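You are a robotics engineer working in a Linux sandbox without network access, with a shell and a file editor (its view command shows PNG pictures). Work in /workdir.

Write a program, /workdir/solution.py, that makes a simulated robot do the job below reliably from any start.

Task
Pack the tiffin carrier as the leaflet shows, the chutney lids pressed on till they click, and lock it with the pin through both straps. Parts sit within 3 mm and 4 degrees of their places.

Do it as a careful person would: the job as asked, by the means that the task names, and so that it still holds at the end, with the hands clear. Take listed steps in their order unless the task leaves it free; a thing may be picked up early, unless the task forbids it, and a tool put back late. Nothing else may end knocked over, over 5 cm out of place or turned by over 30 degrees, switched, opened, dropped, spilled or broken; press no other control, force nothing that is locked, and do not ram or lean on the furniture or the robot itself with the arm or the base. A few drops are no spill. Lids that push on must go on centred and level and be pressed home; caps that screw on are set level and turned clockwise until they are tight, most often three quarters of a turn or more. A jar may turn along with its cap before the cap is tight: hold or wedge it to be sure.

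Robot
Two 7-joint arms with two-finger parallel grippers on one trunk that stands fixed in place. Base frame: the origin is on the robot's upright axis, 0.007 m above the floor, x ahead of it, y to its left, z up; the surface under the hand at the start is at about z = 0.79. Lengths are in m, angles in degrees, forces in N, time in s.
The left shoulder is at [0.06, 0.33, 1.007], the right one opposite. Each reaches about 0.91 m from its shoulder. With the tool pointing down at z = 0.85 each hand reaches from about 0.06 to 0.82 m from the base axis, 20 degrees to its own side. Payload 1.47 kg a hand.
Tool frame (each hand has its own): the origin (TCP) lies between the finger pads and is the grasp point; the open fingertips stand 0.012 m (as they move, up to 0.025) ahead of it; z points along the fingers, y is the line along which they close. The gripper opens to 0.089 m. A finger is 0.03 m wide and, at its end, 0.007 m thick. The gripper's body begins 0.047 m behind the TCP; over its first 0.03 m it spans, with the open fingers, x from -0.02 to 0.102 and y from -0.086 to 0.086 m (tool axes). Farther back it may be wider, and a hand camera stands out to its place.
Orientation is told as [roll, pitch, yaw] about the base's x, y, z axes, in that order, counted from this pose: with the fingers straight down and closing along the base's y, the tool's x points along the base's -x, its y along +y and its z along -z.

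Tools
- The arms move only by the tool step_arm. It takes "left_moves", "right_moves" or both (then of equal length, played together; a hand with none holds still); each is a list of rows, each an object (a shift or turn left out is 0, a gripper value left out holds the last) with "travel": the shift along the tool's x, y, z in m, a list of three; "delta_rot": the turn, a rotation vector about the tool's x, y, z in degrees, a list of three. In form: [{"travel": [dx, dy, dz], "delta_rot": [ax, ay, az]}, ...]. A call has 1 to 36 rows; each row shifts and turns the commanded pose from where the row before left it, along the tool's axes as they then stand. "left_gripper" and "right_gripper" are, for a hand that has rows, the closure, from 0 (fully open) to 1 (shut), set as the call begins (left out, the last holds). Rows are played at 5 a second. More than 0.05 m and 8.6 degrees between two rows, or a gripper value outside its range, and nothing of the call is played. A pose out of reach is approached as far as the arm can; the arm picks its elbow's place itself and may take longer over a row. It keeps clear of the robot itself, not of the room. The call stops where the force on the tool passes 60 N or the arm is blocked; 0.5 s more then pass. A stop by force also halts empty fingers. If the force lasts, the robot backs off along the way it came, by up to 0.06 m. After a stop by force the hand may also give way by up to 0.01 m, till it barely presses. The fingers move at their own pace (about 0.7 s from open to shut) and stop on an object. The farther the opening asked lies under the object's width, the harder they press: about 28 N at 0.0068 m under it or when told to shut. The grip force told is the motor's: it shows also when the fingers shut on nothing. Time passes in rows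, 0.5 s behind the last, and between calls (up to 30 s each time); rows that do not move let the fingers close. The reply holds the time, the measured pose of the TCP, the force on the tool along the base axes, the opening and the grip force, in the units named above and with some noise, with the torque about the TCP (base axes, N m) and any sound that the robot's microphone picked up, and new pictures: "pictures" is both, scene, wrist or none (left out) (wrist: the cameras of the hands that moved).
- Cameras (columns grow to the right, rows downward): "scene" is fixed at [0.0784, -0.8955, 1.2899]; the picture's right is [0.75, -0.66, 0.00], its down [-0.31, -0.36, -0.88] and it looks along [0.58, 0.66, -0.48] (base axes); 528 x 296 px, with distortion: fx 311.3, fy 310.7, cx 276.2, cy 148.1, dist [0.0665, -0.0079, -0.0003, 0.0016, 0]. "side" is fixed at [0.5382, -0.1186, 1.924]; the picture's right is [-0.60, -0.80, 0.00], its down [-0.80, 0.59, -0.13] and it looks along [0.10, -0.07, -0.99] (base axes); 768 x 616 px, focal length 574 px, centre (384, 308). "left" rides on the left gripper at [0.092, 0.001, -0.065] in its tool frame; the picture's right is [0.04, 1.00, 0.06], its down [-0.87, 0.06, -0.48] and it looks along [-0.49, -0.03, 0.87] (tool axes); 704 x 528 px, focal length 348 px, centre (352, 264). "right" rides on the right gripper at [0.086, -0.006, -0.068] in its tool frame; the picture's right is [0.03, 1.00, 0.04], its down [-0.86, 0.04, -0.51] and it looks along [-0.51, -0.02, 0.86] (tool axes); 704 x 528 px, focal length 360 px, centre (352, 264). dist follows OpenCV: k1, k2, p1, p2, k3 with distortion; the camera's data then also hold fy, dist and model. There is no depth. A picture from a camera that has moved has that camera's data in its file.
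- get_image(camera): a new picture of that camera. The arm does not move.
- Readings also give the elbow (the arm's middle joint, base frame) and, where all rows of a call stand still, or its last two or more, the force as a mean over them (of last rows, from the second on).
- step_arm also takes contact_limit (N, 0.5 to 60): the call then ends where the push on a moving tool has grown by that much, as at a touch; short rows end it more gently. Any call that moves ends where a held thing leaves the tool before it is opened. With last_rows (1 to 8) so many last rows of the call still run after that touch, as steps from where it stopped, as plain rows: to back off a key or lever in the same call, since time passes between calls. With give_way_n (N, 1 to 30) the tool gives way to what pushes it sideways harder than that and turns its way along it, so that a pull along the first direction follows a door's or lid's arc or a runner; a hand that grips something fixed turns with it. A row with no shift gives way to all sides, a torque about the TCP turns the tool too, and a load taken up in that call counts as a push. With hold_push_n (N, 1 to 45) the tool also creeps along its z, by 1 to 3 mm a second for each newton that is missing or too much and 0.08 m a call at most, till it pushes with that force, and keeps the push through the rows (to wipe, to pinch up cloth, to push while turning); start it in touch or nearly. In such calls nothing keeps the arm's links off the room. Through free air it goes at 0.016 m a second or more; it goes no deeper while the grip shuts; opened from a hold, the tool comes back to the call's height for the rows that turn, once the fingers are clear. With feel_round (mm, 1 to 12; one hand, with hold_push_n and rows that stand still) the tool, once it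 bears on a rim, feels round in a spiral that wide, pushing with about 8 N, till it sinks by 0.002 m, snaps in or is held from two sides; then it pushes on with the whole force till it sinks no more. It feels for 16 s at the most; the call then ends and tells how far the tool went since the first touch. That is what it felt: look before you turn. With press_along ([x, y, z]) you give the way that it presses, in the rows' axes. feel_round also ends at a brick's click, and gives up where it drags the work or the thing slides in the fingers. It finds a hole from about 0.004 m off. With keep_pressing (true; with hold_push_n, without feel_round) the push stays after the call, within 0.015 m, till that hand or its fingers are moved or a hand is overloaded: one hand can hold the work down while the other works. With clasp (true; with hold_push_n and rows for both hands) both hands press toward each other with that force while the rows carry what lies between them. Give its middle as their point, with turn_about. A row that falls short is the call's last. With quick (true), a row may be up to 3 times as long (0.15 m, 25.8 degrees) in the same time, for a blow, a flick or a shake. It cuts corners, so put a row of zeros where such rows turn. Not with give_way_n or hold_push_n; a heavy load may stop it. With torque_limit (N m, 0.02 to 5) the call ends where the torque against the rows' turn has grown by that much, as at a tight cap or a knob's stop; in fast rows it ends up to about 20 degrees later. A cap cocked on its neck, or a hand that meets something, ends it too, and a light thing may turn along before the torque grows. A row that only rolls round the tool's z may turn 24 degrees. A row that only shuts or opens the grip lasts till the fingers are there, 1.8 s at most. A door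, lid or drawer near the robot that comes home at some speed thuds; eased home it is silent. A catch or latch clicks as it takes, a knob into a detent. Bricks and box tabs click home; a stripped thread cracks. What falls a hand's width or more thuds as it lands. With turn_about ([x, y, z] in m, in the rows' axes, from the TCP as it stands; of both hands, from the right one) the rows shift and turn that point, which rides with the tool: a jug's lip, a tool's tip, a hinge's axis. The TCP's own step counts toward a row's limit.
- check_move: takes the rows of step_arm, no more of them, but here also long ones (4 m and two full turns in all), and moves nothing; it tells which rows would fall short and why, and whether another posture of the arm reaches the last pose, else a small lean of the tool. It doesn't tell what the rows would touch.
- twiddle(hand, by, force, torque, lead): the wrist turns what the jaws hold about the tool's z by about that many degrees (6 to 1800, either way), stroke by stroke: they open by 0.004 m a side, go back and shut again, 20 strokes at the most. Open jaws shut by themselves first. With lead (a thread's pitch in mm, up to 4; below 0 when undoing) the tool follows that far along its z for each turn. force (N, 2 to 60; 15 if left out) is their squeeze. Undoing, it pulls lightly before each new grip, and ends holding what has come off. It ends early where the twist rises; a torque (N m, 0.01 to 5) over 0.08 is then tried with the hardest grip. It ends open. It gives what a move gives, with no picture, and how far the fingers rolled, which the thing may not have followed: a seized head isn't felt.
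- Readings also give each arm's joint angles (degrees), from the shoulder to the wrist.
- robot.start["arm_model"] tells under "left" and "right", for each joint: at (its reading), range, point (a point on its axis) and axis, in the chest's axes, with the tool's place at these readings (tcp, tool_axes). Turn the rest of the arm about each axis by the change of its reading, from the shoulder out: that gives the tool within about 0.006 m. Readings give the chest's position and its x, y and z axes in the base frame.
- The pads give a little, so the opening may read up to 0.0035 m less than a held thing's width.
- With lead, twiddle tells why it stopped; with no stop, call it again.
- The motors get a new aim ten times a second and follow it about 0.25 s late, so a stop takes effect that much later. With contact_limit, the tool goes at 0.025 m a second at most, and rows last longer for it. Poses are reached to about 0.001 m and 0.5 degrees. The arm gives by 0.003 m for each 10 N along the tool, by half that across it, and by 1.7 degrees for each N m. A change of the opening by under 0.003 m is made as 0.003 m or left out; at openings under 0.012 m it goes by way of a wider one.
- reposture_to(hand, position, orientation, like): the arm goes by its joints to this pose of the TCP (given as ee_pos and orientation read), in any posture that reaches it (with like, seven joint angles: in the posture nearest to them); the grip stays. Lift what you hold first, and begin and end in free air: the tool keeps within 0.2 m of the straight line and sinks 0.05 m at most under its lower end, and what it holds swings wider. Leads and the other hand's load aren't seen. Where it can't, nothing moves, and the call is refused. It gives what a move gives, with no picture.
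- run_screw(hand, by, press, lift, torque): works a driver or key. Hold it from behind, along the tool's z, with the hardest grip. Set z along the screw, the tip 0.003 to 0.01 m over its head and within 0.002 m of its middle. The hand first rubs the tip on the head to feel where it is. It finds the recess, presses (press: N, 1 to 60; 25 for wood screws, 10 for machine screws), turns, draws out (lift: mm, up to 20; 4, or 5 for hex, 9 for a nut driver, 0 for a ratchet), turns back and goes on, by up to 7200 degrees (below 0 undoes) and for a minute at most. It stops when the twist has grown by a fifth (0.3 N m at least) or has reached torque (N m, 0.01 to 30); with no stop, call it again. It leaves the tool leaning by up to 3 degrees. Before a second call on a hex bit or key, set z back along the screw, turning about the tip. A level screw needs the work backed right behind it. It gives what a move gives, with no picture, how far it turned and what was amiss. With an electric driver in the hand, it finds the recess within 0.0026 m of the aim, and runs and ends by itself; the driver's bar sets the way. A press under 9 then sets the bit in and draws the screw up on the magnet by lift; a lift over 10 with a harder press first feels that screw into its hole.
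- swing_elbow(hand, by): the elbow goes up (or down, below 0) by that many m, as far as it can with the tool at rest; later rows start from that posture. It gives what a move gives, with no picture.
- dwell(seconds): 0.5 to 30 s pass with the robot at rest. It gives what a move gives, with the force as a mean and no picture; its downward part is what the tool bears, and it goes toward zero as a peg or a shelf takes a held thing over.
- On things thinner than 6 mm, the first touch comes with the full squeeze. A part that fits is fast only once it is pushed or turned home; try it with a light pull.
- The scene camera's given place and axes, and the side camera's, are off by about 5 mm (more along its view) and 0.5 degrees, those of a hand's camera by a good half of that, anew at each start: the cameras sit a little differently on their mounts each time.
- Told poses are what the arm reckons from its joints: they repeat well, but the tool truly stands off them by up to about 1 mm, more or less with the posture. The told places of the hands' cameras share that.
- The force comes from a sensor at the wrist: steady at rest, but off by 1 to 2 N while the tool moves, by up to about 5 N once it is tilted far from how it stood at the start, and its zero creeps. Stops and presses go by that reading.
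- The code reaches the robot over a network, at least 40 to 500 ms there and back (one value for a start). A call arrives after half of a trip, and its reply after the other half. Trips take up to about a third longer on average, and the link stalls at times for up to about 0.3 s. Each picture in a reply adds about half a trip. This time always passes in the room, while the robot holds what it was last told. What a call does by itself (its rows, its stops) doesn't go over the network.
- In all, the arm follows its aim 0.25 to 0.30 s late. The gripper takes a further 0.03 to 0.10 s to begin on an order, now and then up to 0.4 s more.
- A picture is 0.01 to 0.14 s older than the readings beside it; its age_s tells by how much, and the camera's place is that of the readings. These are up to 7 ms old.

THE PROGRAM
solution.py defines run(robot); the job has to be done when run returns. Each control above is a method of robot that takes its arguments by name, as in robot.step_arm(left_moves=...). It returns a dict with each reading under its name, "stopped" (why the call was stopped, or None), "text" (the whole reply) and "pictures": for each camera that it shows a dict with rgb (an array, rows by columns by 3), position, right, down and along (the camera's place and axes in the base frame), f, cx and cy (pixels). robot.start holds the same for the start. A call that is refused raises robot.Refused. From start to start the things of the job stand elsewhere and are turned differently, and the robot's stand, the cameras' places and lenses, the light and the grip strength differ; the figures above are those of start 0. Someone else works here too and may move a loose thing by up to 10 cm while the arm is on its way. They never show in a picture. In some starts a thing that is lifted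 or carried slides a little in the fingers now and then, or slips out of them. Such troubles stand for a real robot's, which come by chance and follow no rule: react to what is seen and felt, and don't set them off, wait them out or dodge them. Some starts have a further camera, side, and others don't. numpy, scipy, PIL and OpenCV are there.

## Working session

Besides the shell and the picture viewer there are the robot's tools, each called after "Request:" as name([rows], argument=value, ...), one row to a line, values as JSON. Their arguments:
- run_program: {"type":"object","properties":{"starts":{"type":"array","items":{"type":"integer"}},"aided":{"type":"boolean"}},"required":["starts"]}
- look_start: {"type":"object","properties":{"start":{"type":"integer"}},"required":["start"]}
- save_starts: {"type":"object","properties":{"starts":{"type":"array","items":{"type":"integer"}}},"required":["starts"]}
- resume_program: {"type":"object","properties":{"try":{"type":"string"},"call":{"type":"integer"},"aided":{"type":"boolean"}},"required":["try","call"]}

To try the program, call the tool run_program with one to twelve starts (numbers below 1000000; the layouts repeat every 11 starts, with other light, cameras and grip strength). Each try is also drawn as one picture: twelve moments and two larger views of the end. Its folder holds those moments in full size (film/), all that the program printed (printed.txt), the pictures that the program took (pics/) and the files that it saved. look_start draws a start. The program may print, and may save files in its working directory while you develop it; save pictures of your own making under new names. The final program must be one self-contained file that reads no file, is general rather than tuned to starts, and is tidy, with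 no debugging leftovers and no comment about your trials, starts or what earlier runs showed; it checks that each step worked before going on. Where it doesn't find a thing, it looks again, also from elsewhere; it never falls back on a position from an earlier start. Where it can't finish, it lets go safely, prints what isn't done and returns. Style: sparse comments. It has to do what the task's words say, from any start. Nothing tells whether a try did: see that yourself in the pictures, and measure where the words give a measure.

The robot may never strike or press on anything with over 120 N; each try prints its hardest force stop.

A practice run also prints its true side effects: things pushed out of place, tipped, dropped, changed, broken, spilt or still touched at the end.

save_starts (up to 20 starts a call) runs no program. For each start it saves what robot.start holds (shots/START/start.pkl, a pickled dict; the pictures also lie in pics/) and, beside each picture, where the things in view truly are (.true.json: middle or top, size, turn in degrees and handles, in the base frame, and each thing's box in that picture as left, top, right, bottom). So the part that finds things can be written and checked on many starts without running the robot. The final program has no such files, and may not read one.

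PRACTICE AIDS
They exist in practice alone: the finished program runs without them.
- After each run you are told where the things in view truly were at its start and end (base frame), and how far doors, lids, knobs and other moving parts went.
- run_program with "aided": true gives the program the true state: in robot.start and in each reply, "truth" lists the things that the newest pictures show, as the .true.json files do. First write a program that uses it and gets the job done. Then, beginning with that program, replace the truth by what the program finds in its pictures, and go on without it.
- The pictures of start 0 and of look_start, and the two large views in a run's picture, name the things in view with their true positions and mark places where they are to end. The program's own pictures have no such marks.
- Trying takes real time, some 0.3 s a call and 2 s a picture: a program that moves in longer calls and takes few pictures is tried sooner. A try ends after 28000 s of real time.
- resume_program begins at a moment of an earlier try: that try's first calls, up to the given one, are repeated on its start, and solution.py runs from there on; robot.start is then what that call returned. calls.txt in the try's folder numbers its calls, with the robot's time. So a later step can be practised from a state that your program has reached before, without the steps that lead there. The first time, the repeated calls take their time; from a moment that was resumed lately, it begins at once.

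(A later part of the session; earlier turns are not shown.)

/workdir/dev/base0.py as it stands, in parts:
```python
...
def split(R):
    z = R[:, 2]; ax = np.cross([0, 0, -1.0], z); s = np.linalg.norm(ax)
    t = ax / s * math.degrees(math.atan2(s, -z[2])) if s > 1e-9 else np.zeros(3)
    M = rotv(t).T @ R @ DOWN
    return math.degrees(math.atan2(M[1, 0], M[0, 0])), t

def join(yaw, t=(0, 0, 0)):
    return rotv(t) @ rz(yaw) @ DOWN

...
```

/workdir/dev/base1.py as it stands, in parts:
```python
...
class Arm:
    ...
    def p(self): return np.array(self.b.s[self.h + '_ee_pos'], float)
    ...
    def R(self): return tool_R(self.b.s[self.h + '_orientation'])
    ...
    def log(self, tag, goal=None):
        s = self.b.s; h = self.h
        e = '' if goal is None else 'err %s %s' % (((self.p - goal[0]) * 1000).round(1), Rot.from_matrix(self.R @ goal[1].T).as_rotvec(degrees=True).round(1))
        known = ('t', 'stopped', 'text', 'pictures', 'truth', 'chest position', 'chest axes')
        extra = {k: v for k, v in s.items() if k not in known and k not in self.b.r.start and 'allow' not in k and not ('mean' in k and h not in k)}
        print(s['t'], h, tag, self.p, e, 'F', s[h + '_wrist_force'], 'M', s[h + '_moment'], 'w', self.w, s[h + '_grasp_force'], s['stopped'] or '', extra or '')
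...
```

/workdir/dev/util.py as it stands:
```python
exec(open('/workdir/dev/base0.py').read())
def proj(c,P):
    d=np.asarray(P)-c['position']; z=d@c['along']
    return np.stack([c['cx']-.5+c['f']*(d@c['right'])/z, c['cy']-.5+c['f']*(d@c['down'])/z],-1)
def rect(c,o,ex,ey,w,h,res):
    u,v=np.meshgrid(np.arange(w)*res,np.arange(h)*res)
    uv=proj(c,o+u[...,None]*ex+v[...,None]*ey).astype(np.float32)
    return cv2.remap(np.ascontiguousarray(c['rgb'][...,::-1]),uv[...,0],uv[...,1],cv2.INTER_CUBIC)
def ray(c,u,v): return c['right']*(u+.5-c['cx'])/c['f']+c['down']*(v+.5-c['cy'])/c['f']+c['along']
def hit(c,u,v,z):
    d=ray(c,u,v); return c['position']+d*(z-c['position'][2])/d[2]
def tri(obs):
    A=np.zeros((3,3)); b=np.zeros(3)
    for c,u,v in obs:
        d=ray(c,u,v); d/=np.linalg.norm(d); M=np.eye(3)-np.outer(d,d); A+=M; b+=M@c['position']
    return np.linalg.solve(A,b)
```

View /workdir/v/b.png

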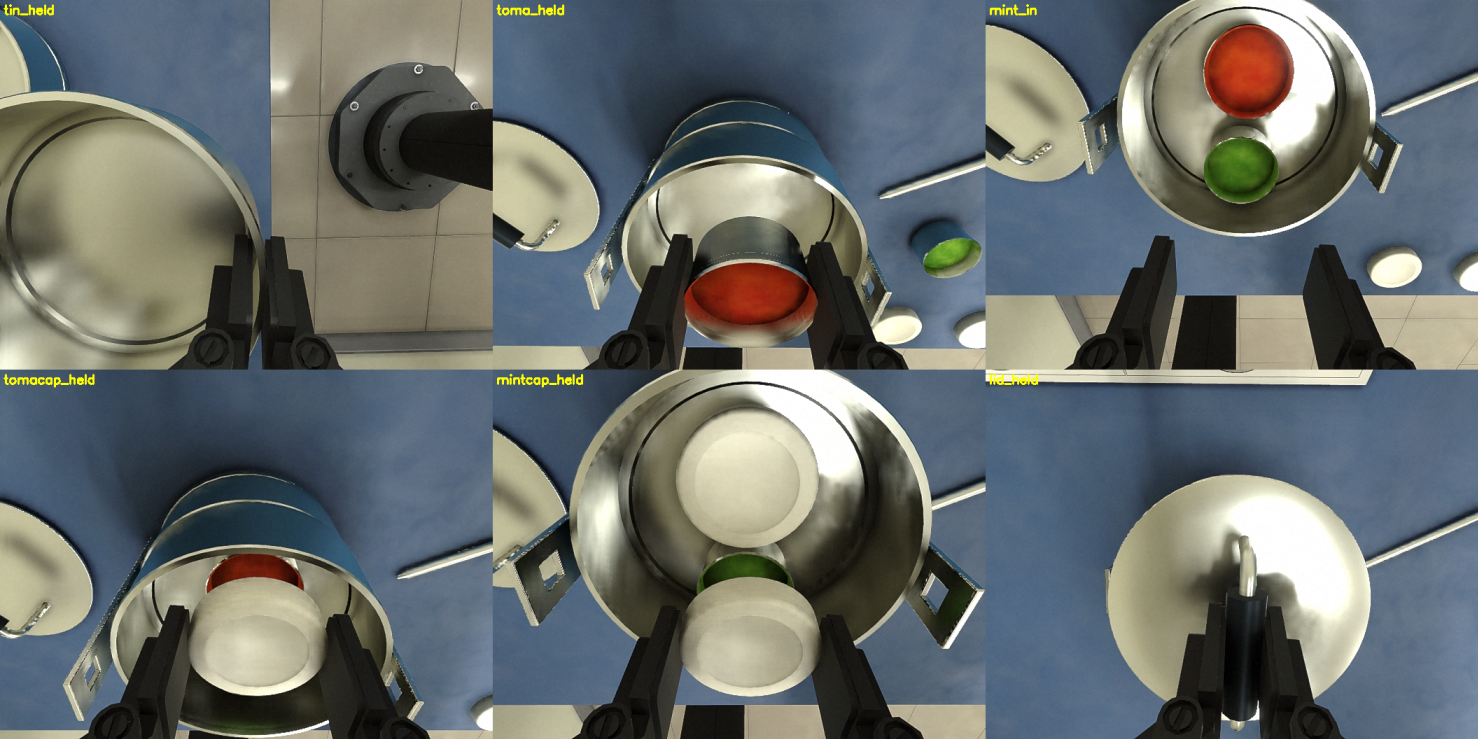

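```bash
mkdir -p /workdir/src && cd /workdir && python - <<'E'
import pickle
for k in range(20):
    s=pickle.load(open(f'shots/{k}/start.pkl','rb'))
    print(k,{c:('dist' in p, p['rgb'].shape[:2], round(p['f'])) for c,p in s['pictures'].items() if c in('left','right')}, list(s['pictures']))
E
cat > dev/vis0.py <<'E'
exec(open('/workdir/dev/util.py').read())
import sys
def load(run,n): return pickle.load(open(f'/workdir/runs/{run}/{n}.pkl','rb'))
def crop(run,n,name,idx=0,half=60,zoom=4):
    d=load(run,n); T=[t for t in d['truth'] if t['name']==name][idx]
    u,v=proj(d,np.array(T['centre'])); im=cv2.getRectSubPix(np.ascontiguousarray(d['rgb'][...,::-1]),(2*half,2*half),(round(u)+.5,round(v)+.5))
    return cv2.resize(im,(480,480),interpolation=cv2.INTER_CUBIC)
if __name__=='__main__':
    r='007_start3'
    ims=[crop(r,'h_tiffin_frame','tiffin frame',half=170),crop(r,'h_tiffin_lid','tiffin lid',half=150),crop(r,'h_idli','idli',half=100),crop(r,'h_mint_chutney_pot','mint chutney pot',half=70),crop(r,'h_chutney_pot_lid','chutney pot lid',half=70),crop(r,'h_locking_pin','locking pin',half=180)]
    cv2.imwrite('/workdir/v/a.png',np.vstack([np.hstack(ims[:3]),np.hstack(ims[3:])]))
E
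python dev/vis0.py
```

```text
0 {'right': (False, (528, 704), 360), 'left': (False, (528, 704), 348)} ['scene', 'right', 'left', 'side']
1 {'right': (False, (528, 704), 414), 'left': (False, (528, 704), 372)} ['scene', 'right', 'left', 'side']
2 {'right': (False, (528, 704), 342), 'left': (False, (528, 704), 418)} ['scene', 'right', 'left', 'side']
3 {'right': (False, (528, 704), 416), 'left': (False, (528, 704), 392)} ['scene', 'right', 'left', 'side']
4 {'right': (False, (528, 704), 393), 'left': (False, (528, 704), 391)} ['scene', 'right', 'left', 'side']
5 {'right': (False, (528, 704), 382), 'left': (False, (528, 704), 366)} ['scene', 'right', 'left', 'side']
6 {'right': (False, (528, 704), 375), 'left': (False, (528, 704), 339)} ['scene', 'right', 'left', 'side']
7 {'right': (False, (528, 704), 405), 'left': (False, (528, 704), 388)} ['scene', 'right', 'left', 'side']
8 {'right': (False, (528, 704), 375), 'left': (False, (528, 704), 381)} ['scene', 'right', 'left', 'side']
9 {'right': (False, (528, 704), 384), 'left': (False, (528, 704), 346)} ['scene', 'right', 'left', 'side']
10 {'right': (False, (528, 704), 420), 'left': (False, (528, 704), 392)} ['scene', 'right', 'left', 'side']
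11 {'right': (False, (528, 704), 390), 'left': (False, (528, 704), 409)} ['scene', 'right', 'left', 'side']
12 {'right': (False, (528, 704), 383), 'left': (False, (528, 704), 352)} ['scene', 'right', 'left', 'side']
13 {'right': (False, (528, 704), 344), 'left': (False, (528, 704), 403)} ['scene', 'right', 'left', 'side']
14 {'right': (False, (528, 704), 340), 'left': (False, (528, 704), 430)} ['scene', 'right', 'left', 'side']
15 {'right': (False, (528, 704), 360), 'left': (False, (528, 704), 359)} ['scene', 'right', 'left', 'side']
16 {'right': (False, (528, 704), 394), 'left': (False, (528, 704), 353)} ['scene', 'right', 'left', 'side']
17 {'right': (False, (528, 704), 343), 'left': (False, (528, 704), 374)} ['scene', 'right', 'left', 'side']
18 {'right': (False, (528, 704), 362), 'left': (False, (528, 704), 425)} ['scene', 'right', 'left', 'side']
19 {'right': (False, (528, 704), 382), 'left': (False, (528, 704), 343)} ['scene', 'right', 'left', 'side']
```

View /workdir/v/a.png

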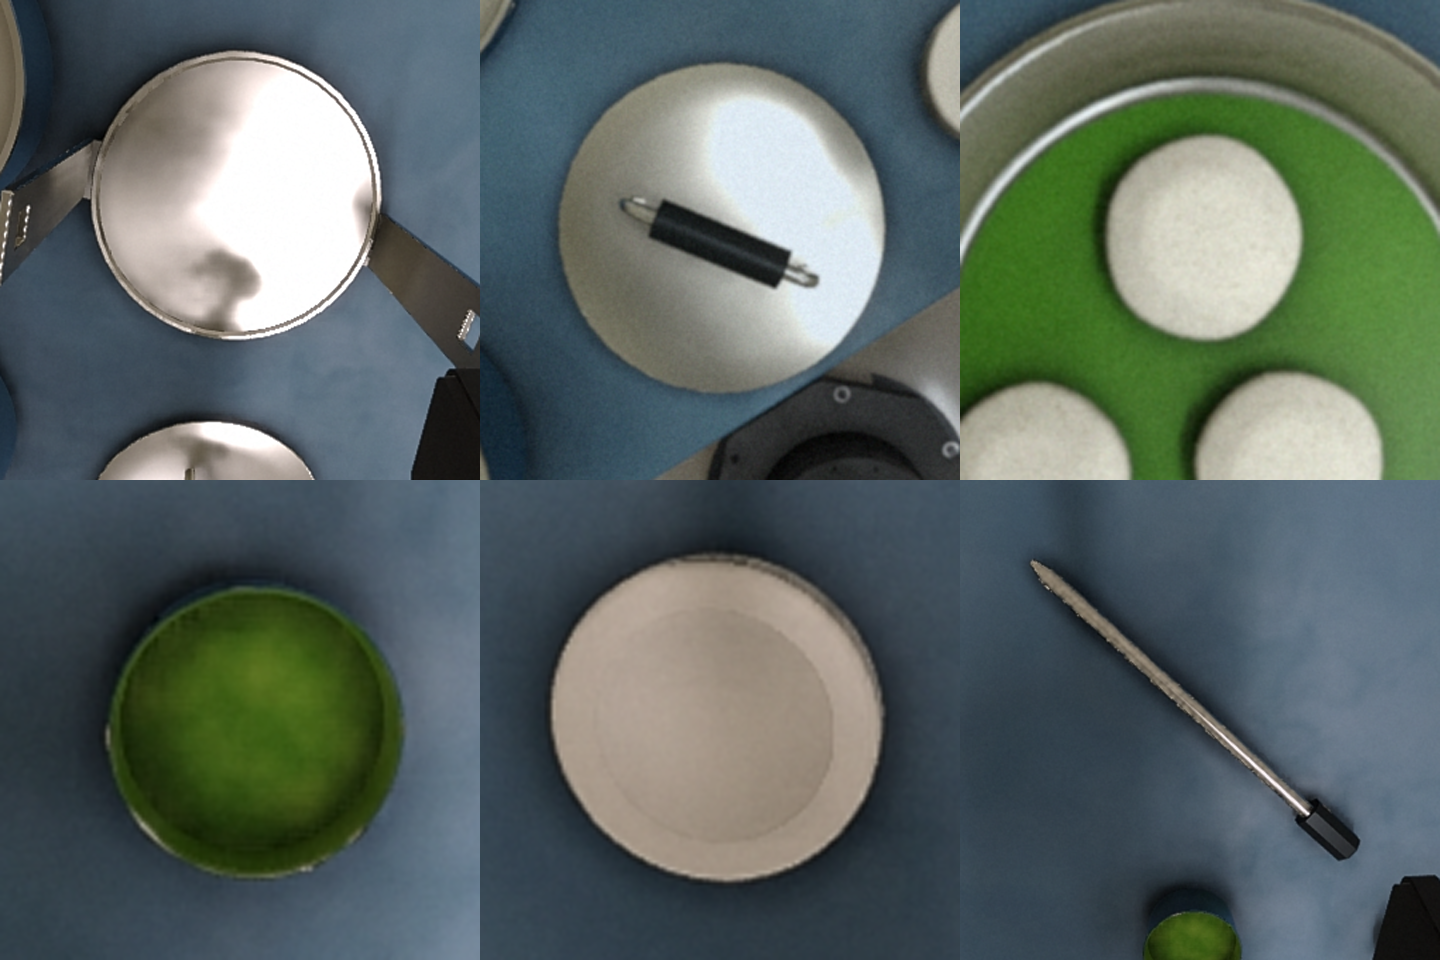

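```bash
cd /workdir && cat > src/a_geom.py <<'E'
"""Packs and locks a tiffin carrier with two arms, guided by the hand cameras and by touch."""
import itertools
import math

import cv2
import numpy as np
from scipy import ndimage
from scipy.spatial.transform import Rotation

MM = 0.001
X, Y, UP = np.eye(3)
FLAT = np.array([1.0, 1.0, 0.0])
DOWN = np.diag([-1.0, 1.0, -1.0])
OPEN = 0.0889


def norm(v):
    return np.linalg.norm(v, axis=-1)


def unit(v):
    return v / np.maximum(norm(v), 1e-12)[..., None]


def turn(vector):
    return Rotation.from_rotvec(np.array(vector, float), degrees=True).as_matrix()


def turn_of(R):
    return Rotation.from_matrix(R).as_rotvec(degrees=True)


def heading(angle):
    a = np.radians(angle)
    return np.stack([np.cos(a), np.sin(a), 0 * a], -1)


def bearing(v):
    return math.degrees(math.atan2(v[1], v[0]))


def wrap(angle, period=360):
    return (angle + period / 2) % period - period / 2


def swing(a, b):
    """The shortest rotation vector that takes direction a to direction b."""
    axis = np.cross(a, b)
    return unit(axis) * math.degrees(math.atan2(norm(axis), a @ b))


def hand_axes(facing, lean=0.0, side=0.0):
    """Tool axes with the camera toward `facing`; a lean swings the fingertips that way."""
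    return turn(UP * (facing + 180)) @ DOWN @ turn(X * side) @ turn(Y * lean)


def tip_length(width):
    """How far the fingertips stand ahead of the TCP."""
    return math.sqrt(0.055 ** 2 - (width / 2 - 0.009) ** 2) - 0.030


def finger_boxes(width):
    """The fingers as (low corner, high corner) boxes in the tool frame."""
    steps = ((15, 7, 0, 45), (10, 13, 11, 45), (17, 22, 45, 54), (17, 32, 54, 63), (17, 43, 63, 95))
    boxes = []
    for half, thick, near, far in steps:
        for side in (-1, 1):
            ys = sorted((side * width / 2, side * (width / 2 + thick * MM)))
            tip = tip_length(width)
            boxes.append(np.array([[-half * MM, ys[0], tip - far * MM], [half * MM, ys[1], tip - near * MM]]))
    return boxes


def corners(box):
    return np.array(list(itertools.product(*np.transpose(box))))
E
cat > dev/t_view.py <<'E'
exec(open('/workdir/src/a_geom.py').read())
import pickle,sys
def load(run,n): return pickle.load(open(f'/workdir/runs/{run}/{n}.pkl','rb'))
def proj(c,P):
    d=np.asarray(P)-c['position']; z=d@c['along']
    return np.stack([c['cx']-.5+c['f']*(d@c['right'])/z, c['cy']-.5+c['f']*(d@c['down'])/z],-1)
ims=[]
for run,n in (('007_start0','s_left1'),('007_start7','s_right1'),('006_start10','tin_held'),('006_start10','mint_in')):
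    d=load(run,n); im=(255*(d['rgb'][...,::-1]/255.)**.55).astype(np.uint8).copy()
    for b in finger_boxes(d['w']):
        uv=proj(d,corners(b)@d['R'].T+d['p']); cv2.polylines(im,[cv2.convexHull(uv.astype(np.int32))],True,(0,255,0),1)
    ims.append(im[250:])
cv2.imwrite('/workdir/v/a.png',np.vstack([np.hstack(ims[:2]),np.hstack(ims[2:])]))
E
python dev/t_view.py; ls runs/004_start9 runs/003_start9 | head -50
```

```text
runs/003_start9:
calls.txt
film
film.png
g_front0.pkl
g_front100.pkl
g_front45.pkl
g_side.pkl
leaf0.pkl
leaf1.pkl
leaf2.pkl
leaf3.pkl
leaf4.pkl
leaf5.pkl
leaf6.pkl
leaf7.pkl
pics
printed.txt
solution.py

runs/004_start9:
calls.txt
film
film.png
g_front0.pkl
g_front35.pkl
g_front50.pkl
g_front90.pkl
g_side.pkl
leaf0.pkl
leaf1.pkl
leaf2.pkl
leaf3.pkl
leaf4.pkl
leaf5.pkl
leaf6.pkl
pics
printed.txt
solution.py
```

View /workdir/v/a.png

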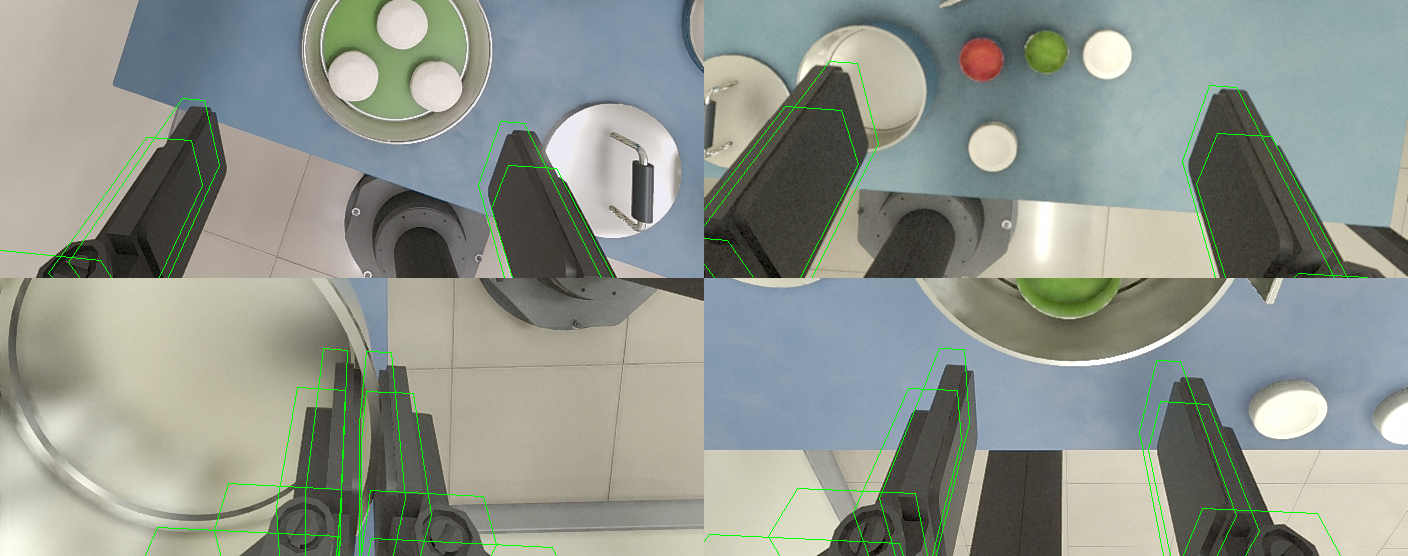

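```bash
cd /workdir && cat > src/b_view.py <<'E'


def warmth(rgb):
    return np.log((rgb[..., 0] + 8) / (rgb[..., 2] + 8))


def redness(rgb):
    return np.clip(np.log((rgb[..., 0] + 8) / (rgb[..., 1] + 8)) * 2.5 - 0.6, 0, 1)


def greenness(rgb):
    over_blue = np.log((rgb[..., 1] + 8) / (rgb[..., 2] + 8))
    over_red = np.log((rgb[..., 1] + 8) / (rgb[..., 0] + 8))
    return np.clip(np.minimum(over_blue * 3 - 0.7, over_red * 8 + 1), 0, 1)


def darkness(rgb):
    return np.clip((75 - rgb.max(-1)) / 25, 0, 1)


def sample(image, uv):
    flat = uv.reshape(-1, uv.shape[-2], 2).astype(np.float32)
    out = cv2.remap(image, flat[..., 0], flat[..., 1], cv2.INTER_LINEAR)
    return out.reshape(uv.shape[:-1] + image.shape[2:])


class Lens:
    """What is learnt about one hand camera: its mounting error and how the table looks in it."""

    def __init__(self):
        self.error = np.zeros(6)
        self.table = -0.4

    def learn_table(self, views):
        pixels = np.concatenate([v.rgb[::6, ::6].reshape(-1, 3) for v in views])
        bluish = (pixels[:, 2] > pixels[:, 0] + 6) & (pixels[:, 2] > 55) & (pixels[:, 0] < 150)
        if bluish.any():
            self.table = float(np.median(warmth(pixels[bluish])))

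    def solid(self, rgb):
        """1 where a colour is not the table's, its shadow's or its mirror image's."""
        return np.clip((warmth(rgb) - self.table - 0.14) / 0.22, 0, 1)


class View:
    def __init__(self, picture, lens, p, R, width):
        rgb = picture['rgb']
        self.f = picture['f']
        self.centre = np.array([picture['cx'], picture['cy']]) - 0.5
        if 'dist' in picture:
            K = np.array([[self.f, 0, self.centre[0]], [0, self.f, self.centre[1]], [0, 0, 1]])
            told = K + np.diag([0, picture['fy'] - self.f, 0])
            rgb = cv2.undistort(rgb, told, np.array(picture['dist'], float), None, K)
        self.rgb = cv2.GaussianBlur(rgb.astype(np.float32), (0, 0), 0.7)
        self.told_eye = np.array(picture['position'], float)
        self.told_axes = np.array([picture['right'], picture['down'], picture['along']], float).T
        self.lens, self.p, self.R, self.width = lens, p, R, width
        self.refresh()

    def refresh(self):
        self.eye = self.told_eye + self.told_axes @ self.lens.error[:3]
        self.axes = self.told_axes @ turn(np.degrees(self.lens.error[3:]))
        self.clear = np.zeros(self.rgb.shape[:2], np.float32)
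        self.clear[2:-2, 2:-2] = 1
        for box in finger_boxes(self.width):
            self.paint(self.clear, corners(box) @ self.R.T + self.p, 0, 6 if self.lens.error.any() else 22)

    def project(self, points):
        local = (points - self.eye) @ self.axes
        return self.centre + self.f * local[..., :2] / np.maximum(local[..., 2:], 0.01)

    def ray(self, uv):
        uv = (np.asarray(uv, float) - self.centre) / self.f
        return np.concatenate([uv, np.ones_like(uv[..., :1])], -1) @ self.axes.T

    def lift(self, point, z):
        """Where the sight line through a point passes the height z."""
        return self.eye + (point - self.eye) * (z - self.eye[2]) / (point[..., 2:] - self.eye[2])

    def paint(self, image, points, value, grow=0):
        hull = cv2.convexHull(np.clip(self.project(points), -9000, 9000).round().astype(np.int32))
        cv2.fillConvexPoly(image, hull, value)
        if grow:
            cv2.polylines(image, [hull], True, value, 2 * grow)

    def edges(self, uv, normal, reach, cue):
        """Along each normal, the offset of the best edge within reach and how good it is."""
        t = np.arange(-math.ceil(reach) - 4, math.ceil(reach) + 4.1, 0.5)
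        rgb = sample(self.rgb, uv[:, None] + t[:, None] * normal[:, None])
        fall = -ndimage.gaussian_filter1d(rgb, 1.6, axis=1, order=1) * 2
        if cue == 'any':
            strength, quality = norm(fall) / 1.7, 1.0
        else:
            mix, inside = {
                'solid': ((1, 0, -math.exp(self.lens.table - 0.1)), self.lens.solid),
                'red': ((1, -1.1, 0), redness),
                'green': ((0, 1, -1.1), greenness),
                'dark': ((-0.33, -0.33, -0.33), darkness),
                'on leaf': ((0, -0.25, 1), lambda c: (1 - greenness(c)) * (1 - darkness(c))),
            }[cue]
            strength, level = fall @ np.array(mix), inside(rgb)
            quality = np.clip(np.maximum(np.roll(level, 3, 1), np.roll(level, 6, 1)) - np.roll(level, -6, 1), 0, 1)
        before, after = np.roll(strength, 1, 1), np.roll(strength, -1, 1)
        peak = (strength > before) & (strength >= after) & (strength > 0.6) & (abs(t) <= reach)
        score = peak * quality * strength / (abs(strength) + (6 if cue == 'any' else 1.5))
        at = np.arange(len(uv)), np.argmax(score * np.exp(-0.6 * (t / reach) ** 2), 1)
        bend = np.minimum(before[at] - 2 * strength[at] + after[at], -1e-6)
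        return t[at[1]] + np.clip(0.25 * (before[at] - after[at]) / bend, -0.5, 0.5), score[at]


class Grid:
    """A map of the space in front of the robot; rows run along x."""

    def __init__(self, cell, low=(0.2, -0.95), high=(1.2, 0.95)):
        self.cell, self.low = cell, np.array(low)
        self.xy = np.stack(np.meshgrid(*(np.arange(a, b, cell) for a, b in zip(low, high)), indexing='ij'), -1)

    def points(self, z):
        return np.concatenate([self.xy, np.full(self.xy.shape[:2] + (1,), z)], -1)

    def read(self, image, points):
        index = np.clip(np.round((points[..., :2] - self.low) / self.cell), 0, np.array(image.shape) - 1).astype(int)
        return image[index[..., 0], index[..., 1]]


def circles_in(view, inside, radii, z):
    """Discs of the `inside` map, as (centre, radius, score) on the plane at height z."""
    grid = Grid(2 * MM, view.eye[:2] - 0.45, view.eye[:2] + 0.45)
    uv = view.project(grid.points(z))
    level = cv2.GaussianBlur(sample(inside, uv), (0, 0), 0.9)
    seen = cv2.erode((sample(view.clear, uv) > 0.99).astype(np.float32), np.ones((3, 3)))
    gx, gy = (g * seen for g in np.gradient(level))
    scores = []
    for r in radii / grid.cell:
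        n = int(r + 3)
        dx, dy = np.mgrid[-n:n + 1, -n:n + 1].astype(np.float32)
        ring = np.clip(1.3 - abs(np.hypot(dx, dy) - r), 0, 1).astype(np.float32)
        ring /= ring.sum()
        inward = -cv2.filter2D(gx, -1, ring * dx / r) - cv2.filter2D(gy, -1, ring * dy / r)
        scores.append(inward / np.maximum(cv2.filter2D(seen, -1, ring), 0.7) / 0.29)
    scores = np.array(scores)
    best, which = scores.max(0), scores.argmax(0)
    peaks = np.argwhere((best > 0.5) & (best == cv2.dilate(best, np.ones((15, 15)))))
    return [(np.r_[grid.xy[i, j], z], radii[which[i, j]], best[i, j]) for i, j in peaks]


def rings_in(views, inside, radii, z):
    """Level rings that several views agree on, as (centre, radius, support), best first."""
    found = [circles_in(v, inside(v), radii, z) for v in views]
    guesses = []
    for a, b in itertools.combinations(range(len(views)), 2):
        for (ca, _, _), (cb, _, _) in itertools.product(found[a], found[b]):
            drift = views[a].lift(ca, z + 1) - views[b].lift(cb, z + 1) - (ca - cb)
            rise = -(ca - cb) @ drift / max(drift @ drift, 1e-9)
            if norm(drift) < 0.2 or abs(rise) > 0.25 or norm(ca - cb + rise * drift) > 0.016:
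                continue
            centre = (views[a].lift(ca, z + rise) + views[b].lift(cb, z + rise)) / 2
            same = [((k, i), r * (1 - rise / (v.eye[2] - z)), score) for k, v in enumerate(views)
                    for i, (c, r, score) in enumerate(found[k]) if norm(v.lift(c, z + rise) - centre) < 0.012]
            radius = np.median([r for _, r, _ in same])
            same = [m for m in same if abs(m[1] - radius) < 1.5 * MM + 0.03 * radius]
            if len(same) > 1:
                guesses.append((sum(m[2] for m in same), centre, radius, {m[0] for m in same}))
    rings, used = [], set()
    for support, centre, radius, members in sorted(guesses, key=lambda g: -g[0]):
        if not members & used and all(norm(centre - c) > 0.02 for c, _, _ in rings):
            used |= members
            rings.append((centre, radius, support))
    return rings
E
cat > dev/common.py <<'E'
import glob,pickle,sys,time
for _f in sorted(glob.glob('/workdir/src/[a-y]_*.py')): exec(compile(open(_f).read(),_f,'exec'))
np.set_printoptions(precision=4,suppress=True,linewidth=200)
def load(run,n): return pickle.load(open(f'/workdir/runs/{run}/{n}.pkl','rb'))
def views_of(run,pat,lenses):
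    out=[]
    for f in sorted(glob.glob(f'/workdir/runs/{run}/{pat}.pkl')):
        d=pickle.load(open(f,'rb')); v=View(d,lenses[d['hand']],d['p'],d['R'],d['w']); v.name=f.split('/')[-1][:-4]; v.truth=d['truth']; v.hand=d['hand']; out.append(v)
    return out
def setup(run):
    lenses={'left':Lens(),'right':Lens()}
    S=views_of(run,'s_*',lenses)
    for l in lenses.values(): l.learn_table([v for v in S if v.lens is l])
    return lenses,S
def montage(ims,k=3,scale=.7,name='a'):
    ims=list(ims)
    while len(ims)%k: ims.append(ims[0]*0)
    M=np.vstack([np.hstack(ims[i:i+k]) for i in range(0,len(ims),k)])
    cv2.imwrite(f'/workdir/v/{name}.png',cv2.resize(M,None,fx=scale,fy=scale,interpolation=cv2.INTER_AREA))
def bgr(v): return np.clip(v.rgb[...,::-1],0,255).astype(np.uint8).copy()
E
cat > dev/t_rings.py <<'E'
exec(open('/workdir/dev/common.py').read())
for k in map(int,sys.argv[1:]):
    run=f'007_start{k}'; lenses,S=setup(run); T=load(run,'truth')
    fr=T['tiffin frame'][0]; z0=fr['foot_top_z'][0]; s=fr['size'][0]/.128
    t=time.time()
    rings=rings_in(S,lambda v:v.lens.solid(v.rgb),np.arange(14,112,1.6)*MM,0.78)
    print(k,'t %.1f'%(time.time()-t),[round(l.table,2) for l in lenses.values()])
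    for c,r,sup in rings:
        d,n=min((norm(np.array(t['centre'][:2])-c[:2]),n) for n,v in T.items() for t in v)
        print('   %-20s d %.0f r %.1f h %.1f sup %.1f'%(n if d<.03 else str(c[:2].round(2)),d*1e3,r/s*1e3,(c[2]-z0)/s*1e3,sup))
E
python dev/t_rings.py 0 2 7
```

```text
0 t 8.6 [-0.51, -0.46]
   tiffin tin           d 4 r 59.7 h 42.8 sup 4.3
   tiffin lid           d 4 r 60.4 h 4.0 sup 3.9
   tiffin frame         d 2 r 59.4 h 5.8 sup 3.6
   [0.69 0.18]          d 31 r 77.3 h 25.8 sup 2.4
   chutney pot lid      d 2 r 26.4 h 4.4 sup 2.0
   tiffin tin           d 2 r 59.3 h 42.3 sup 1.6
   [0.8  0.34]          d 181 r 20.1 h 0.8 sup 1.2
   [ 0.72 -0.32]        d 106 r 9.1 h 59.9 sup 1.1
   [ 0.71 -0.32]        d 107 r 10.3 h 40.7 sup 1.1
2 t 8.6 [-0.23, -0.38]
   mint chutney pot     d 4 r 21.2 h 21.2 sup 5.4
   chutney pot lid      d 3 r 25.5 h 8.7 sup 5.2
   tiffin frame         d 2 r 58.7 h 10.0 sup 4.5
   tomato chutney pot   d 3 r 23.1 h 18.4 sup 4.3
   chutney pot lid      d 2 r 25.7 h 3.2 sup 4.2
   tiffin tin           d 2 r 59.9 h 42.2 sup 3.9
   tiffin lid           d 0 r 58.9 h 7.7 sup 3.1
   tiffin tin           d 3 r 61.1 h 33.4 sup 2.9
   [0.56 0.47]          d 31 r 83.9 h 13.3 sup 2.4
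   [ 0.68 -0.45]        d 245 r 47.9 h 105.6 sup 1.5
   tiffin frame         d 15 r 9.8 h 201.7 sup 1.3
   [0.71 0.05]          d 55 r 15.6 h 25.4 sup 1.0
7 t 8.5 [-0.49, -0.27]
   tomato chutney pot   d 3 r 22.2 h 21.9 sup 4.3
   tiffin tin           d 5 r 60.0 h 40.0 sup 4.2
   mint chutney pot     d 4 r 22.2 h 21.9 sup 4.1
   chutney pot lid      d 4 r 26.6 h -0.7 sup 3.9
   tiffin frame         d 6 r 60.5 h 1.9 sup 3.8
   [0.85 0.3 ]          d 179 r 38.1 h 92.1 sup 3.3
   steel idli dish      d 5 r 82.8 h 12.5 sup 3.2
   tiffin tin           d 5 r 60.5 h 41.1 sup 3.0
   tiffin lid           d 5 r 60.8 h -6.2 sup 2.6
   [ 0.8  -0.55]        d 240 r 49.8 h 114.6 sup 2.0
   [ 0.75 -0.1 ]        d 32 r 8.1 h 174.3 sup 1.3
```

```bash
cd /workdir && cat > src/c_things.py <<'E'


# Outlines of the round parts: (radius, height) in mm at scale 1.
PROFILE = {
    'ring': [(59, 0)],
    'tin': [(59, 44.3)],
    'lid': [(59, 7)],
    'frame': [(59, 8)],
    'pot': [(21.2, 24)],
    'cap': [(25, 0.5), (25, 8.5), (24, 10.7)],
    'idli': [(18, 2), (22, 8), (21.5, 12), (17, 17.5)],
}


def lathe_outline(profile, eye, count=72):
    """The silhouette of a turned shape as points, tangents and outward directions."""
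    out = heading(np.arange(count) * 360 / count)
    r, z = np.transpose(profile)
    spread = (r - (out @ eye)[:, None]) / np.maximum(eye[2] - z, 1)
    k = spread.argmax(1)
    return out * r[k, None] + UP * z[k, None], np.cross(UP, out), out


def line_outline(a, b, out, count):
    points = a + (b - a) * ((np.arange(count) + 0.5) / count)[:, None]
    return points, np.tile(b - a, (count, 1)), np.tile(out, (count, 1))


def rod_outlines(a, b, radius, eye, count):
    out = unit(np.cross(b - a, eye - a))
    return [line_outline(a + k * radius * out, b + k * radius * out, k * out, count) for k in (-1, 1)]


class Thing:
    """A part with its pose: p is the middle of its foot."""

    def __init__(self, kind, p, scale, yaw=0.0, cue='solid'):
        self.kind, self.p, self.scale, self.cue = kind, np.array(p, float), scale, cue
        self.R = turn(UP * yaw)

    def world(self, points):
        return self.p + np.asarray(points, float) @ self.R.T * self.scale * MM

    def local(self, points):
        return (points - self.p) @ self.R / (self.scale * MM)

    def outlines(self, view):
        eye = self.local(view.eye)
        parts = [(lathe_outline(PROFILE[self.kind], eye), self.cue)]
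        return parts

    def measure(self, view, reach):
        """Outline points in view, px per m across the outline, px to the edge found, its quality."""
        rows = []
        for (points, tangent, out), cue in self.outlines(view):
            points = self.world(points)
            across = unit(np.cross(tangent @ self.R.T, points - view.eye))
            across *= np.sign(np.sum(across * (out @ self.R.T), 1))[:, None]
            uv, normal = view.project(points), across @ view.axes[:, :2]
            gain = view.f / np.maximum((points - view.eye) @ view.axes[:, 2], 0.01) / np.maximum(norm(normal), 0.01)
            seen = sample(view.clear, uv) > 0.99
            if seen.any():
                span = max(2.0, reach * np.median(gain[seen]))
                offset, quality = view.edges(uv[seen], unit(normal[seen]), span, cue)
                rows.append(np.c_[points[seen], (across * gain[:, None])[seen], offset, quality])
        rows = np.concatenate(rows) if rows else np.zeros((0, 8))
        return rows[:, :3], rows[:, 3:6], rows[:, 6], rows[:, 7]


def robust_solve(J, offset, quality, sigma, pull, tolerance):
    """Least squares with outliers damped; the prior draws the answer to `pull` within `sigma`."""
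    x = np.zeros(len(sigma))
    A = J * sigma
    for width in np.geomspace(max(tolerance, 1.5 * np.median(abs(offset))), tolerance, 6):
        w = quality / (1 + ((offset - A @ x) / width) ** 2) ** 2
        x = np.linalg.solve(A.T @ (A * w[:, None]) + np.eye(len(x)), A.T @ (w * offset) + pull / np.maximum(sigma, 1e-12))
    return x * sigma


def calibrate(views, rings):
    """Adjusts the rings and the cameras' mounting errors till all the views agree."""
    lenses = list({id(v.lens): v.lens for v in views}.values())
    base = 6 * len(lenses)
    sigma = np.r_[np.tile([3 * MM] * 3 + [0.005] * 3, len(lenses)) / 4, np.tile([0.02, 0.02, 0.02, 0.2], len(rings))]
    for reach in (14, 9, 5, 3, 2):
        rows = []
        for view, (k, ring) in itertools.product(views, enumerate(rings)):
            points, gain, offset, quality = ring.measure(view, reach * MM)
            J, i = np.zeros((len(points), len(sigma))), 6 * lenses.index(view.lens)
            J[:, i:i + 6] = -np.c_[gain @ view.axes, np.cross(points - view.eye, gain) @ view.axes]
            J[:, base + 4 * k:base + 4 * k + 4] = np.c_[gain, np.sum(gain * (points - ring.p), 1) / ring.scale]
            rows.append(np.c_[J, offset, quality])
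        rows = np.concatenate(rows)
        pull = np.r_[-np.concatenate([lens.error for lens in lenses]), np.zeros(4 * len(rings))]
        step = robust_solve(rows[:, :-2], rows[:, -2], rows[:, -1], sigma, pull, 0.7 + reach / 4)
        for i, lens in enumerate(lenses):
            lens.error += step[6 * i:6 * i + 6]
        for ring, change in zip(rings, step[base:].reshape(-1, 4)):
            ring.p, ring.scale = ring.p + change[:3], ring.scale + change[3]
        for view in views:
            view.refresh()
    return np.average(np.minimum(abs(rows[:, -2]), 2), weights=rows[:, -1])
E
cat > dev/t_cal.py <<'E'
exec(open('/workdir/dev/common.py').read())
out={}
for k in map(int,sys.argv[1:]):
    run=f'007_start{k}'; lenses,S=setup(run); T=load(run,'truth'); C=views_of(run,'c_*',lenses)
    fr=T['tiffin frame'][0]; z0=fr['foot_top_z'][0]; s=fr['size'][0]/.128
    rng=np.random.default_rng(k)
    tr=[(n,t) for n in ('tiffin tin','tiffin lid','tiffin frame') for t in T[n]]
    rings=[Thing('ring',np.r_[t['centre'][:2],z0+s*MM*{'tiffin tin':44,'tiffin lid':7,'tiffin frame':8}[n]]+rng.normal(0,.003,3),s) for n,t in tr]
    t=time.time(); e=calibrate(S+C,rings)
    print(k,'res %.2f t %.1f'%(e,time.time()-t),*[(l.error*[1e3,1e3,1e3,57.3,57.3,57.3]).round(2) for l in lenses.values()])
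    print('   ',' | '.join('%s %s h %.1f r %.2f'%(n[7:],((r.p[:2]-t['centre'][:2])*1e3).round(1),(r.p[2]-z0)/s*1e3,r.scale/s*59) for (n,t),r in zip(tr,rings)))
    out[k]={h:l.error for h,l in lenses.items()}
pickle.dump(out,open('/workdir/dev/cal.pkl','wb'))
E
python dev/t_cal.py 0 1 2 3 4 5 6 7 8 9 10
```

```text
0 res 0.31 t 0.1 [-1.83 -1.63 -1.88  0.25 -0.21 -0.03] [-1.15 -0.57 -2.63 -0.14  0.05  0.14]
    tin [ 1.  -0.6] h 42.6 r 59.66 | tin [-0.3 -0.4] h 43.3 r 59.36 | lid [-0.2  0.2] h 3.7 r 59.44 | frame [ 0.1 -0.4] h 5.9 r 59.03
1 res 0.36 t 0.1 [ 0.44 -0.04  5.42 -0.08 -0.16  0.13] [-2.65  0.96 -2.96  0.13  0.   -0.28]
    tin [0.1 0.3] h 44.0 r 59.72 | tin [-0.3  0.4] h 44.1 r 59.69 | lid [ 1.  -0.1] h 4.7 r 59.77 | frame [ 0.4 -0.4] h 6.9 r 59.43
2 res 0.29 t 0.2 [ 3.41  0.06  2.17  0.18 -0.2   0.12] [-3.53  2.58 -0.27 -0.06  0.04 -0.4 ]
    tin [ 0.5 -0.2] h 43.6 r 59.46 | tin [-0.4 -0.2] h 44.3 r 59.21 | lid [ 0.2 -0.1] h 4.8 r 59.26 | frame [ 0.2 -0.3] h 7.0 r 59.07
3 res 0.38 t 0.1 [-1.72 -0.26 -3.27  0.01  0.28 -0.14] [-0.8  -0.9   3.06 -0.03 -0.16 -0.04]
    tin [ 0.  -0.5] h 45.1 r 59.49 | tin [ 1.4 -0.4] h 44.8 r 59.63 | lid [ 0.7 -0.8] h 5.8 r 59.27 | frame [ 1.2 -0.6] h 8.1 r 59.17
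4 res 0.43 t 0.2 [-1.49 -2.73 -7.57 -0.07 -0.2   0.08] [ 3.2   0.67 -1.36 -0.25  0.28  0.11]
    tin [ 0.4 -1.4] h 45.1 r 59.12 | tin [-0.4 -0. ] h 45.0 r 59.13 | lid [-1.1 -1.1] h 5.5 r 59.29 | frame [-0.5 -0.5] h 8.1 r 59.04
5 res 0.35 t 0.2 [-1.54 -0.5  -2.49  0.03 -0.02  0.18] [ 2.68 -1.11 -0.64  0.16 -0.14  0.1 ]
    tin [ 0.2 -0.6] h 45.9 r 59.21 | tin [0.7 0.7] h 45.7 r 59.20 | lid [-0.7 -0.6] h 6.4 r 59.44 | frame [-0.1  0.2] h 9.0 r 58.98
6 res 0.43 t 0.1 [-0.45 -1.33  2.86  0.04 -0.33  0.07] [-0.91 -1.56  0.53  0.04  0.35  0.44]
    tin [-0.2  0.1] h 43.9 r 59.75 | tin [-0.4  0.5] h 43.8 r 59.77 | lid [ 0.3 -0.1] h 4.6 r 59.79 | frame [0.  0.4] h 6.7 r 59.43
7 res 0.28 t 0.2 [-0.6   2.59 -4.88 -0.24  0.04  0.13] [ 0.93  1.25  2.84 -0.01 -0.1   0.35]
    tin [0.2 0.8] h 43.3 r 59.60 | tin [ 0.4 -0.1] h 43.5 r 59.40 | lid [0.3 0.4] h 4.2 r 59.33 | frame [0.9 0.6] h 6.5 r 59.22
8 res 0.34 t 0.2 [-0.74 -0.33 -3.32 -0.1   0.14  0.62] [-1.29 -1.97  0.49  0.12 -0.04 -0.05]
    tin [-0.5  0.8] h 43.6 r 59.47 | tin [-0.4  0.1] h 43.9 r 59.55 | lid [0.2 0.5] h 4.1 r 59.57 | frame [-0.1  0.8] h 6.5 r 59.19
9 res 0.43 t 0.2 [ 0.34  0.06  0.24 -0.33 -0.01  0.55] [-0.87 -1.97  0.49 -0.06  0.04 -0.17]
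    tin [-0.4 -0.3] h 43.8 r 59.29 | tin [-1.1  0.5] h 44.1 r 59.38 | lid [-0.8 -0.5] h 4.7 r 59.38 | frame [-0.8 -0.4] h 6.9 r 59.07
10 res 0.33 t 0.2 [ 0.03 -0.12 -7.04  0.14 -0.04  0.2 ] [-3.16 -2.47  4.43 -0.01 -0.03  0.08]
    tin [0.6 0.2] h 42.8 r 59.45 | tin [-0.2 -0.5] h 43.0 r 59.62 | lid [0.9 0.6] h 3.4 r 59.44 | frame [0.8 0.5] h 5.8 r 59.21
```

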